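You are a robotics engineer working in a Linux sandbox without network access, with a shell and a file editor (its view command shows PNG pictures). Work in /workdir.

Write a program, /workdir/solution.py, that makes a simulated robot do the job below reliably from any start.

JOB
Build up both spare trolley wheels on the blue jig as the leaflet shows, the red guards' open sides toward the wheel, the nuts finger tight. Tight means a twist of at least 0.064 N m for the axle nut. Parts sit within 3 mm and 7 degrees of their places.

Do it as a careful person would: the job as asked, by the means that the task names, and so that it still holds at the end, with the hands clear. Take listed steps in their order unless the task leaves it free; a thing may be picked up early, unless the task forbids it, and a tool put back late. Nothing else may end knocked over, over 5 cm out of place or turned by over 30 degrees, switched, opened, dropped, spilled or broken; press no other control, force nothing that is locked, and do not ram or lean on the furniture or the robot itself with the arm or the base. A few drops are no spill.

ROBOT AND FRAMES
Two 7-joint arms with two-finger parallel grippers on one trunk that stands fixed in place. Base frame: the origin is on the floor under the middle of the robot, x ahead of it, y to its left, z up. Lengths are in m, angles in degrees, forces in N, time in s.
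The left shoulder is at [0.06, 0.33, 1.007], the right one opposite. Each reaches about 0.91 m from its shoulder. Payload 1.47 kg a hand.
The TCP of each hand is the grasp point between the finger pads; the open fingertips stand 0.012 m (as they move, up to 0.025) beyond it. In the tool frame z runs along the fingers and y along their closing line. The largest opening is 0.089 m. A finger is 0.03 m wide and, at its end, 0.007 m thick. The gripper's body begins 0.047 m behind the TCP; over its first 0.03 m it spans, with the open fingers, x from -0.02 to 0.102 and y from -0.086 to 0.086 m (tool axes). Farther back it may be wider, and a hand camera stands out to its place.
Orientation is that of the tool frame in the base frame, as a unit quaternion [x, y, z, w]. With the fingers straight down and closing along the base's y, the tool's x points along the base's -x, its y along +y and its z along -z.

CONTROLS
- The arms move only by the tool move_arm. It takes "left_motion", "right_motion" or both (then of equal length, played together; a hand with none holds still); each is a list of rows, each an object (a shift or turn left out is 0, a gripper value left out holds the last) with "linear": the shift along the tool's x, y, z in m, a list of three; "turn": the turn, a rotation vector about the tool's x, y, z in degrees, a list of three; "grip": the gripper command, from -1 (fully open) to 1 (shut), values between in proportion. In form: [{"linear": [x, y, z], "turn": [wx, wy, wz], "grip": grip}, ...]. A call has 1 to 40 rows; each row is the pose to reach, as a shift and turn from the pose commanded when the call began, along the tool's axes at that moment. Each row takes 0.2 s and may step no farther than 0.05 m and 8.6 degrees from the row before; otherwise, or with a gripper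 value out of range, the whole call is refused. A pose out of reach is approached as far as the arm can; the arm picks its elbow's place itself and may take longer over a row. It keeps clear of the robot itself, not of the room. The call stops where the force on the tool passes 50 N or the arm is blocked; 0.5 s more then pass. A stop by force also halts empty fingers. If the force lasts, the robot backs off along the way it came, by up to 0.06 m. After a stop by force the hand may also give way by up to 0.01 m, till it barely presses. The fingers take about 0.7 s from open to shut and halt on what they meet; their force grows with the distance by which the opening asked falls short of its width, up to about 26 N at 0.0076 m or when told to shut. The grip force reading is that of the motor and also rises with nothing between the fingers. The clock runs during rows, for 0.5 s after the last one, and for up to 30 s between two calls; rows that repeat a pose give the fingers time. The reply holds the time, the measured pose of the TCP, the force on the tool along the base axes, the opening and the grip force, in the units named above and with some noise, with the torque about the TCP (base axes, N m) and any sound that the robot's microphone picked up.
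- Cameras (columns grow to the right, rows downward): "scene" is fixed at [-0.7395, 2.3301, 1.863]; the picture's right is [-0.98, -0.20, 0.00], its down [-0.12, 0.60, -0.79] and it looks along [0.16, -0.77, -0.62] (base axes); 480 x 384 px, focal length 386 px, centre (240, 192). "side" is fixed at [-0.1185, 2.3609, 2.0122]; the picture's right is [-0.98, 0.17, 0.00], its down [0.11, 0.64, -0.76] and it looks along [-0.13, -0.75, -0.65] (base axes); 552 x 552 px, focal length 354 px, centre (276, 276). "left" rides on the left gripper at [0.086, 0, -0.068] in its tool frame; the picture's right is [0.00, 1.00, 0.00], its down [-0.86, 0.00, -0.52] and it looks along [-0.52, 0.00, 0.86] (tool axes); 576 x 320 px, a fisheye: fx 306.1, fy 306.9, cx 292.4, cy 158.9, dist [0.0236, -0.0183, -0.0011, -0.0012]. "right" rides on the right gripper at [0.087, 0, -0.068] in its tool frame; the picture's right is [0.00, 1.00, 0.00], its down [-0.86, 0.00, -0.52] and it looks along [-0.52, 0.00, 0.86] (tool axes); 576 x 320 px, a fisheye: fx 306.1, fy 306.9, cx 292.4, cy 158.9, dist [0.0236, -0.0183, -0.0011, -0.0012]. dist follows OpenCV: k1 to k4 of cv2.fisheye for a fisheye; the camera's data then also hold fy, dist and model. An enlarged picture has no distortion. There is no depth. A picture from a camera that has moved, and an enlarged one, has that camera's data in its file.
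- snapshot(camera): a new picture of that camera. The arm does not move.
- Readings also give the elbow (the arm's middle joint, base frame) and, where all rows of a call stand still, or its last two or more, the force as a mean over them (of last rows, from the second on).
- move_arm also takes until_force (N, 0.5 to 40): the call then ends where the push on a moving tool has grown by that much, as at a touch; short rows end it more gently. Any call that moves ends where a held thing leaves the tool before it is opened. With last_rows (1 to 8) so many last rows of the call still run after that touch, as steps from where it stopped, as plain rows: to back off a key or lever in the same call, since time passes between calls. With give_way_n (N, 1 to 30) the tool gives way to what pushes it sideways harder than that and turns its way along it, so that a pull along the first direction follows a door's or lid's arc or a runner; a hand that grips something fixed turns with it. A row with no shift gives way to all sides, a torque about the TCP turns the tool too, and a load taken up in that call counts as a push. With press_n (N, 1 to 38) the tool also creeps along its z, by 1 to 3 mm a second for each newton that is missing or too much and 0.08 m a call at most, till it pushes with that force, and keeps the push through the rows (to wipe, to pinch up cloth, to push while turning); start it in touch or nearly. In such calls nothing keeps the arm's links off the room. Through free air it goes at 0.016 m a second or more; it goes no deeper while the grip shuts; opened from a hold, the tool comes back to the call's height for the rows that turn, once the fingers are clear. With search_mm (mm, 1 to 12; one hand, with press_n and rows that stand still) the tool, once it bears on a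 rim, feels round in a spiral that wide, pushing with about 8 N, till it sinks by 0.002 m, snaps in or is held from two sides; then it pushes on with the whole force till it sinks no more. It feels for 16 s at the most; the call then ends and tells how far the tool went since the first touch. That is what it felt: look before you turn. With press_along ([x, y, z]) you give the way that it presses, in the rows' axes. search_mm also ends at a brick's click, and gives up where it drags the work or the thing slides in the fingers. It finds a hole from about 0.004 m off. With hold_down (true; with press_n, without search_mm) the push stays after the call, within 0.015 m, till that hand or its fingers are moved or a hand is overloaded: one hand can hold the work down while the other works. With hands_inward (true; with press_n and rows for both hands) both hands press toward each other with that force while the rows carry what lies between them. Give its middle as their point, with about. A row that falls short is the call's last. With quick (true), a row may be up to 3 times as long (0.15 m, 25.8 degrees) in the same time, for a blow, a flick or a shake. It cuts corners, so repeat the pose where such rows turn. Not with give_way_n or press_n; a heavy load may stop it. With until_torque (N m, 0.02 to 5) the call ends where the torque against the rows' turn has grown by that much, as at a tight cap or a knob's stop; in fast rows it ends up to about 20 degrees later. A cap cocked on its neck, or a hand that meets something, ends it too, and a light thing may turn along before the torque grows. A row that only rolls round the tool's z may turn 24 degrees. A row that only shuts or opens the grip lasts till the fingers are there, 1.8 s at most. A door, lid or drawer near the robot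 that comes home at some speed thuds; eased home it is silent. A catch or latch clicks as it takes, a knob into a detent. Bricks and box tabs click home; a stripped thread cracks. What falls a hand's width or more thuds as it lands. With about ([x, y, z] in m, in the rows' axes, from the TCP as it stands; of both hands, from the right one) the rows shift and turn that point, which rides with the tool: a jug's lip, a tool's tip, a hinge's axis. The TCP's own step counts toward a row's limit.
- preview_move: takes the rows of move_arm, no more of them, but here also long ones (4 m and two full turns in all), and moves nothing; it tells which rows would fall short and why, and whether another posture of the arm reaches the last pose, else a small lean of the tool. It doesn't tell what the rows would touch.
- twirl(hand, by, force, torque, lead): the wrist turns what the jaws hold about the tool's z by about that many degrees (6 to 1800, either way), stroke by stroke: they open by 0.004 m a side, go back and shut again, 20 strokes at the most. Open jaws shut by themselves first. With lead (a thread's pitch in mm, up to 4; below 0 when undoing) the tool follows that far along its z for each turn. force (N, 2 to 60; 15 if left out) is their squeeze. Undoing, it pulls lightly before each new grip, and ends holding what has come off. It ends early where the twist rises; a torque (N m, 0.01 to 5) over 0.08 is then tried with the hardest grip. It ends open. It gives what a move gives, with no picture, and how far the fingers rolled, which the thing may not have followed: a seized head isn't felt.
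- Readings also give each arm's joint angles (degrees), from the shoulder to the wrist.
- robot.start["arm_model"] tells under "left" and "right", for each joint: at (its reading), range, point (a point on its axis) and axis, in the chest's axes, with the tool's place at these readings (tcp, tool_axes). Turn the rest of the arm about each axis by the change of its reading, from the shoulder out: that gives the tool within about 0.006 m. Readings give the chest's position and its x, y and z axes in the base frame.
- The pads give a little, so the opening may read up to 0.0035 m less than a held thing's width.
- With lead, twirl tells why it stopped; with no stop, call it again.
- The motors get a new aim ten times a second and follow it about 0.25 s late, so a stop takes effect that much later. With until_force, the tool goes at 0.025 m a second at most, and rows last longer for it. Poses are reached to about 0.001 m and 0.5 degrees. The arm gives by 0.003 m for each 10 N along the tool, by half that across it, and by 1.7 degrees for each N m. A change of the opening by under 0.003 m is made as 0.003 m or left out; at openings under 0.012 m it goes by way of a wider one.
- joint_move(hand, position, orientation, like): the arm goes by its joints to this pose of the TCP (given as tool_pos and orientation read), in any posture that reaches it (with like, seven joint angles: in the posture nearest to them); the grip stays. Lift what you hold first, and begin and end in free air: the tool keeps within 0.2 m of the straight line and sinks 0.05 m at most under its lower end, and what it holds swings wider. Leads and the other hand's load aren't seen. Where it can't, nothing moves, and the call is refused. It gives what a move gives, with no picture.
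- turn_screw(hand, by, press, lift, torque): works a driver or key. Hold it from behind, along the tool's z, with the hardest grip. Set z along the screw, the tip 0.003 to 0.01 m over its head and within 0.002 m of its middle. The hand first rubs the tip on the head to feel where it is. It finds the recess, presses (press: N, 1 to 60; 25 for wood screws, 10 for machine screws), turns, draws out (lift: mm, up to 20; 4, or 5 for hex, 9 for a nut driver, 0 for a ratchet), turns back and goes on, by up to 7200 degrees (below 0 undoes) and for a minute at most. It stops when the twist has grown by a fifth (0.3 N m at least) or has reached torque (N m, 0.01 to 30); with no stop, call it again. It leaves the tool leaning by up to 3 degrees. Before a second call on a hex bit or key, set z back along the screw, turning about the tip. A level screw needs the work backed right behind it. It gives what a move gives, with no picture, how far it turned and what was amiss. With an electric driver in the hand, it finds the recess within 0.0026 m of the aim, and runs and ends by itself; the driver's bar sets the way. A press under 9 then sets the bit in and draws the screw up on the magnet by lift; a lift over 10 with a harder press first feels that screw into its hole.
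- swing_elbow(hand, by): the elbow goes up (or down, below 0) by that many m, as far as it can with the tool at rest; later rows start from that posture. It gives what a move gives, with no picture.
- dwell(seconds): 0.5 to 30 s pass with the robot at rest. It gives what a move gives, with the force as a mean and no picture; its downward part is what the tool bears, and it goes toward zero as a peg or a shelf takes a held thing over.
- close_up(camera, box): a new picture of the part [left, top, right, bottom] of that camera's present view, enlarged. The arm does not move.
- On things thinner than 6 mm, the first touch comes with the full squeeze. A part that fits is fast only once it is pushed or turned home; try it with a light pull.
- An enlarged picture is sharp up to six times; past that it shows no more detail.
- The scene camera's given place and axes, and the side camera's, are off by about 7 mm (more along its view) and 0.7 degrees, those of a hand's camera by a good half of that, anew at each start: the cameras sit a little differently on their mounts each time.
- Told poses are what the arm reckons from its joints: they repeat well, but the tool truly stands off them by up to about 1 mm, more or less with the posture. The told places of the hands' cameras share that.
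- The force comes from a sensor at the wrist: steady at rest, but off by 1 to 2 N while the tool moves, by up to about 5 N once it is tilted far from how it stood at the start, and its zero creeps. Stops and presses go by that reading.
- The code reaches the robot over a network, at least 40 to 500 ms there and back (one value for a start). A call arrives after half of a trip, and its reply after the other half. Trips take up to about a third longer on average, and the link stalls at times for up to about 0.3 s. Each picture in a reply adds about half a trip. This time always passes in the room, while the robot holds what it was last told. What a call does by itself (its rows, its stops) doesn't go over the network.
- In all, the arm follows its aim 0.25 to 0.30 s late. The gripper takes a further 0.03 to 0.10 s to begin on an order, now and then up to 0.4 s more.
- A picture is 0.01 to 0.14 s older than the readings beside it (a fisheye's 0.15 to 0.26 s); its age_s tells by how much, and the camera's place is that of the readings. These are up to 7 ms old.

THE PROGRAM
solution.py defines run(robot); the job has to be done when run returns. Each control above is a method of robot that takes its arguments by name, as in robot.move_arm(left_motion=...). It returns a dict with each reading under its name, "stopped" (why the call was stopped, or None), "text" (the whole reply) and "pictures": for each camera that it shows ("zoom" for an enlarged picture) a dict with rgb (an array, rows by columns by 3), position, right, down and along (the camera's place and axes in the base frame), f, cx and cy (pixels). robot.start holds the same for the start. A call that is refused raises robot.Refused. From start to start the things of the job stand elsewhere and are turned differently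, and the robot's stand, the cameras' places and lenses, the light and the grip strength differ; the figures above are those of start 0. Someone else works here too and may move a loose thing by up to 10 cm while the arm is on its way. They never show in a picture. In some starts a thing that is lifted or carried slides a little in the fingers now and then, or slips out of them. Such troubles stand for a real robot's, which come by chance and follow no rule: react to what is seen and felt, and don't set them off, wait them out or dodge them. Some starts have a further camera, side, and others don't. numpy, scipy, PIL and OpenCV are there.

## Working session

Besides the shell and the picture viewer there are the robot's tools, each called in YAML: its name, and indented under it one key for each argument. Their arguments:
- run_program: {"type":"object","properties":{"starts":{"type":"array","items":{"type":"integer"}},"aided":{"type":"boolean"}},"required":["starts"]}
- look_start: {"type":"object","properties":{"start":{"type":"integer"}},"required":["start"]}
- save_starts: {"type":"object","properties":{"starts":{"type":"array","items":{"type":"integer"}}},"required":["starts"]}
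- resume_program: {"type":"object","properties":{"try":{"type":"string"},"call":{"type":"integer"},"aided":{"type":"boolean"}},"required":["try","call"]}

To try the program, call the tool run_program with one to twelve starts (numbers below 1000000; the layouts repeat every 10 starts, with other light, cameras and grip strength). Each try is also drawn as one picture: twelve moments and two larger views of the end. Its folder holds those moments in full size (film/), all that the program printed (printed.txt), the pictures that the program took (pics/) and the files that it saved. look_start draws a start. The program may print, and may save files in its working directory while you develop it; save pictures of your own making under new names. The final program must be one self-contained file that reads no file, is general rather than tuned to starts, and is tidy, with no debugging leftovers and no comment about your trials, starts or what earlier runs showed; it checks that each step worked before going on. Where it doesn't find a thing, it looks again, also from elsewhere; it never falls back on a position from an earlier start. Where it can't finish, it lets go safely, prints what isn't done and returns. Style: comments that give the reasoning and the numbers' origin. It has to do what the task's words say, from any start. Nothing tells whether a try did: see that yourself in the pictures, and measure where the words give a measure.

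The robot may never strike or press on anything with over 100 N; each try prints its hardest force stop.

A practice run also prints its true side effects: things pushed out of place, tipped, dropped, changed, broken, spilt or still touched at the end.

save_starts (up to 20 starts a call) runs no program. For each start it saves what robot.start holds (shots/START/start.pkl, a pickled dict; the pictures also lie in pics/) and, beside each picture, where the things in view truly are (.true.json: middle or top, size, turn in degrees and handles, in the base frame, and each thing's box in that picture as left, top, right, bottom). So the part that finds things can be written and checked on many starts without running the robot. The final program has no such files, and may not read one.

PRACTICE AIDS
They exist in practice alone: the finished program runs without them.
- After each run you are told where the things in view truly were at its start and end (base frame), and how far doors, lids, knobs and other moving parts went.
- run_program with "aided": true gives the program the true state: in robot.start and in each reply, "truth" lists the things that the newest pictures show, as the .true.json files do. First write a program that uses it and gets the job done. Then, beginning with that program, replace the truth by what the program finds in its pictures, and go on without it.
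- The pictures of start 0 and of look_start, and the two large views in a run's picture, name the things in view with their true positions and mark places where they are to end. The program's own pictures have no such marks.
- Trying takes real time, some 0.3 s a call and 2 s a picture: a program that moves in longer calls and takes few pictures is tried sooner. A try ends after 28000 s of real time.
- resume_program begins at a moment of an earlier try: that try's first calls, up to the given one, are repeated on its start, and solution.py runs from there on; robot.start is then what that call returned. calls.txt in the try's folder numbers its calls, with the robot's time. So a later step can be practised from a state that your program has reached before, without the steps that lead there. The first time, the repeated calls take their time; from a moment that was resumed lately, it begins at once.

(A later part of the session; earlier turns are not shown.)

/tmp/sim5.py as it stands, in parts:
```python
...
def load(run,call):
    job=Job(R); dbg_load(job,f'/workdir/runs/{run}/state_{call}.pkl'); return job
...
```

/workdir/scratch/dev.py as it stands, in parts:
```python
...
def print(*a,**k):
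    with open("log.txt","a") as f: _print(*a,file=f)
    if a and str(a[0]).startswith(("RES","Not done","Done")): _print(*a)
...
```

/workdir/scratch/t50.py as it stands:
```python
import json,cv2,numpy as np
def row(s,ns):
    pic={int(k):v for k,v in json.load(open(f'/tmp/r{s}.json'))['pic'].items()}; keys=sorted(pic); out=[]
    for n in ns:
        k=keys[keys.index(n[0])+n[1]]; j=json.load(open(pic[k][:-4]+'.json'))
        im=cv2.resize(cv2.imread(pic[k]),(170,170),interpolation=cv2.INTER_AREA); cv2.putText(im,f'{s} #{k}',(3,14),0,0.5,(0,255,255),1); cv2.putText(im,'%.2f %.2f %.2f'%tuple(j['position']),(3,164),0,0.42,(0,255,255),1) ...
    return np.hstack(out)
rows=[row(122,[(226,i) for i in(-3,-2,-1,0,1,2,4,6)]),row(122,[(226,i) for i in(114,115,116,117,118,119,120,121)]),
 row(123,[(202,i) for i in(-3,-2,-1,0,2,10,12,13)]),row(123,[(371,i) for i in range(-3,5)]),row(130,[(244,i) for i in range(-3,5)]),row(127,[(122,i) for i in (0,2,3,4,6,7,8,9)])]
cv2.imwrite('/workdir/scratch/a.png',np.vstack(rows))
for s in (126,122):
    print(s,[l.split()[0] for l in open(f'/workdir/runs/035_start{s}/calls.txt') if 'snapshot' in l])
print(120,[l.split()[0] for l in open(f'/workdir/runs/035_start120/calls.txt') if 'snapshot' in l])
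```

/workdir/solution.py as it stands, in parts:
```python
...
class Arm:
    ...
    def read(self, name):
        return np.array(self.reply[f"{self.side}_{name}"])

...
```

View /workdir/scratch/a.png

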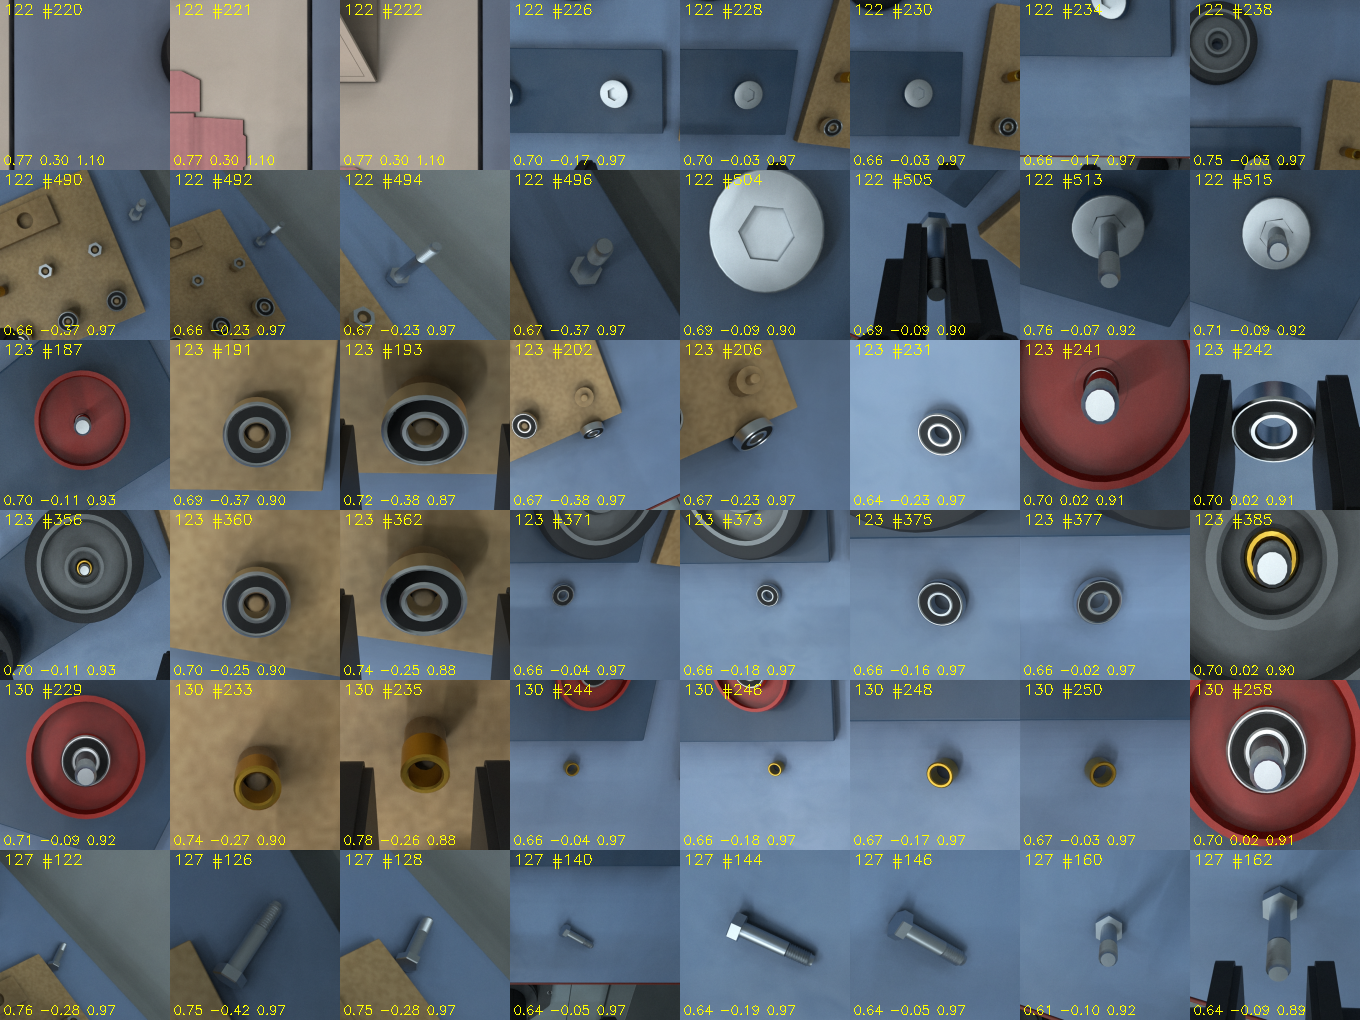

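```bash
cd /workdir; sed -n '194,243p' runs/035_start123/calls.txt | awk '{printf "%s:%s(%s) ",$1,$4,$2}'; echo; cat > scratch/t51.py <<'E'
exec(open('/workdir/scratch/t50.py').read().split('rows=')[0])
rows=[row(123,[(202,i) for i in range(0,6)]),row(123,[(202,i) for i in range(6,12)])]
cv2.imwrite('/workdir/scratch/a.png',np.vstack(rows))
for s in (120,126,124,127):
    pic={int(k):v for k,v in json.load(open(f'/tmp/r{s}.json'))['pic'].items()}
    print(s,len(pic),sum(k>104 for k in pic))
E
python3 scratch/t51.py; cmp solution.py runs/035_start131/solution.py && echo same; cat runs/035_start*/printed.txt | sort | uniq -c
```

```text
194:move_arm(542.4) 195:move_arm(543.9) 196:move_arm(545.7) 197:move_arm(547.0) 198:move_arm(548.9) 199:move_arm(550.2) 200:move_arm(551.8) 201:move_arm(553.8) 202:close_up(554.0) 203:move_arm(556.5) 204:close_up(556.7) 205:move_arm(573.1) 206:close_up(573.4) 207:move_arm(575.9) 208:close_up(576.1) 209:move_arm(580.9) 210:close_up(581.0) 211:move_arm(583.5) 212:close_up(583.8) 213:move_arm(602.7) 214:close_up(602.9) 215:move_arm(605.4) 216:close_up(605.6) 217:move_arm(611.7) 218:joint_move(612.8) 219:move_arm(615.1) 220:move_arm(617.9) 221:move_arm(619.5) 222:move_arm(620.9) 223:move_arm(625.1) 224:move_arm(626.7) 225:move_arm(628.2) 226:move_arm(631.0) 227:close_up(631.2) 228:move_arm(633.7) 229:close_up(633.9) 230:move_arm(643.5) 231:close_up(643.8) 232:move_arm(646.2) 233:close_up(646.5) 234:move_arm(654.3) 235:joint_move(655.4) 236:move_arm(660.5) 237:move_arm(662.0) 238:move_arm(663.6) 239:move_arm(665.0) 240:move_arm(670.6) 241:close_up(670.8) 242:close_up(671.2) 243:move_arm(674.3) 
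120 158 97
126 160 99
124 166 105
127 161 103
same
     12 Done: both wheels are built up and their nuts are tight.
```

View /workdir/scratch/a.png

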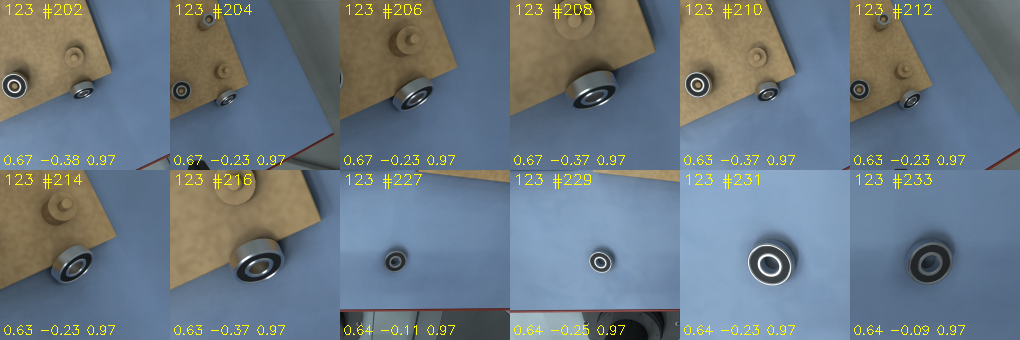

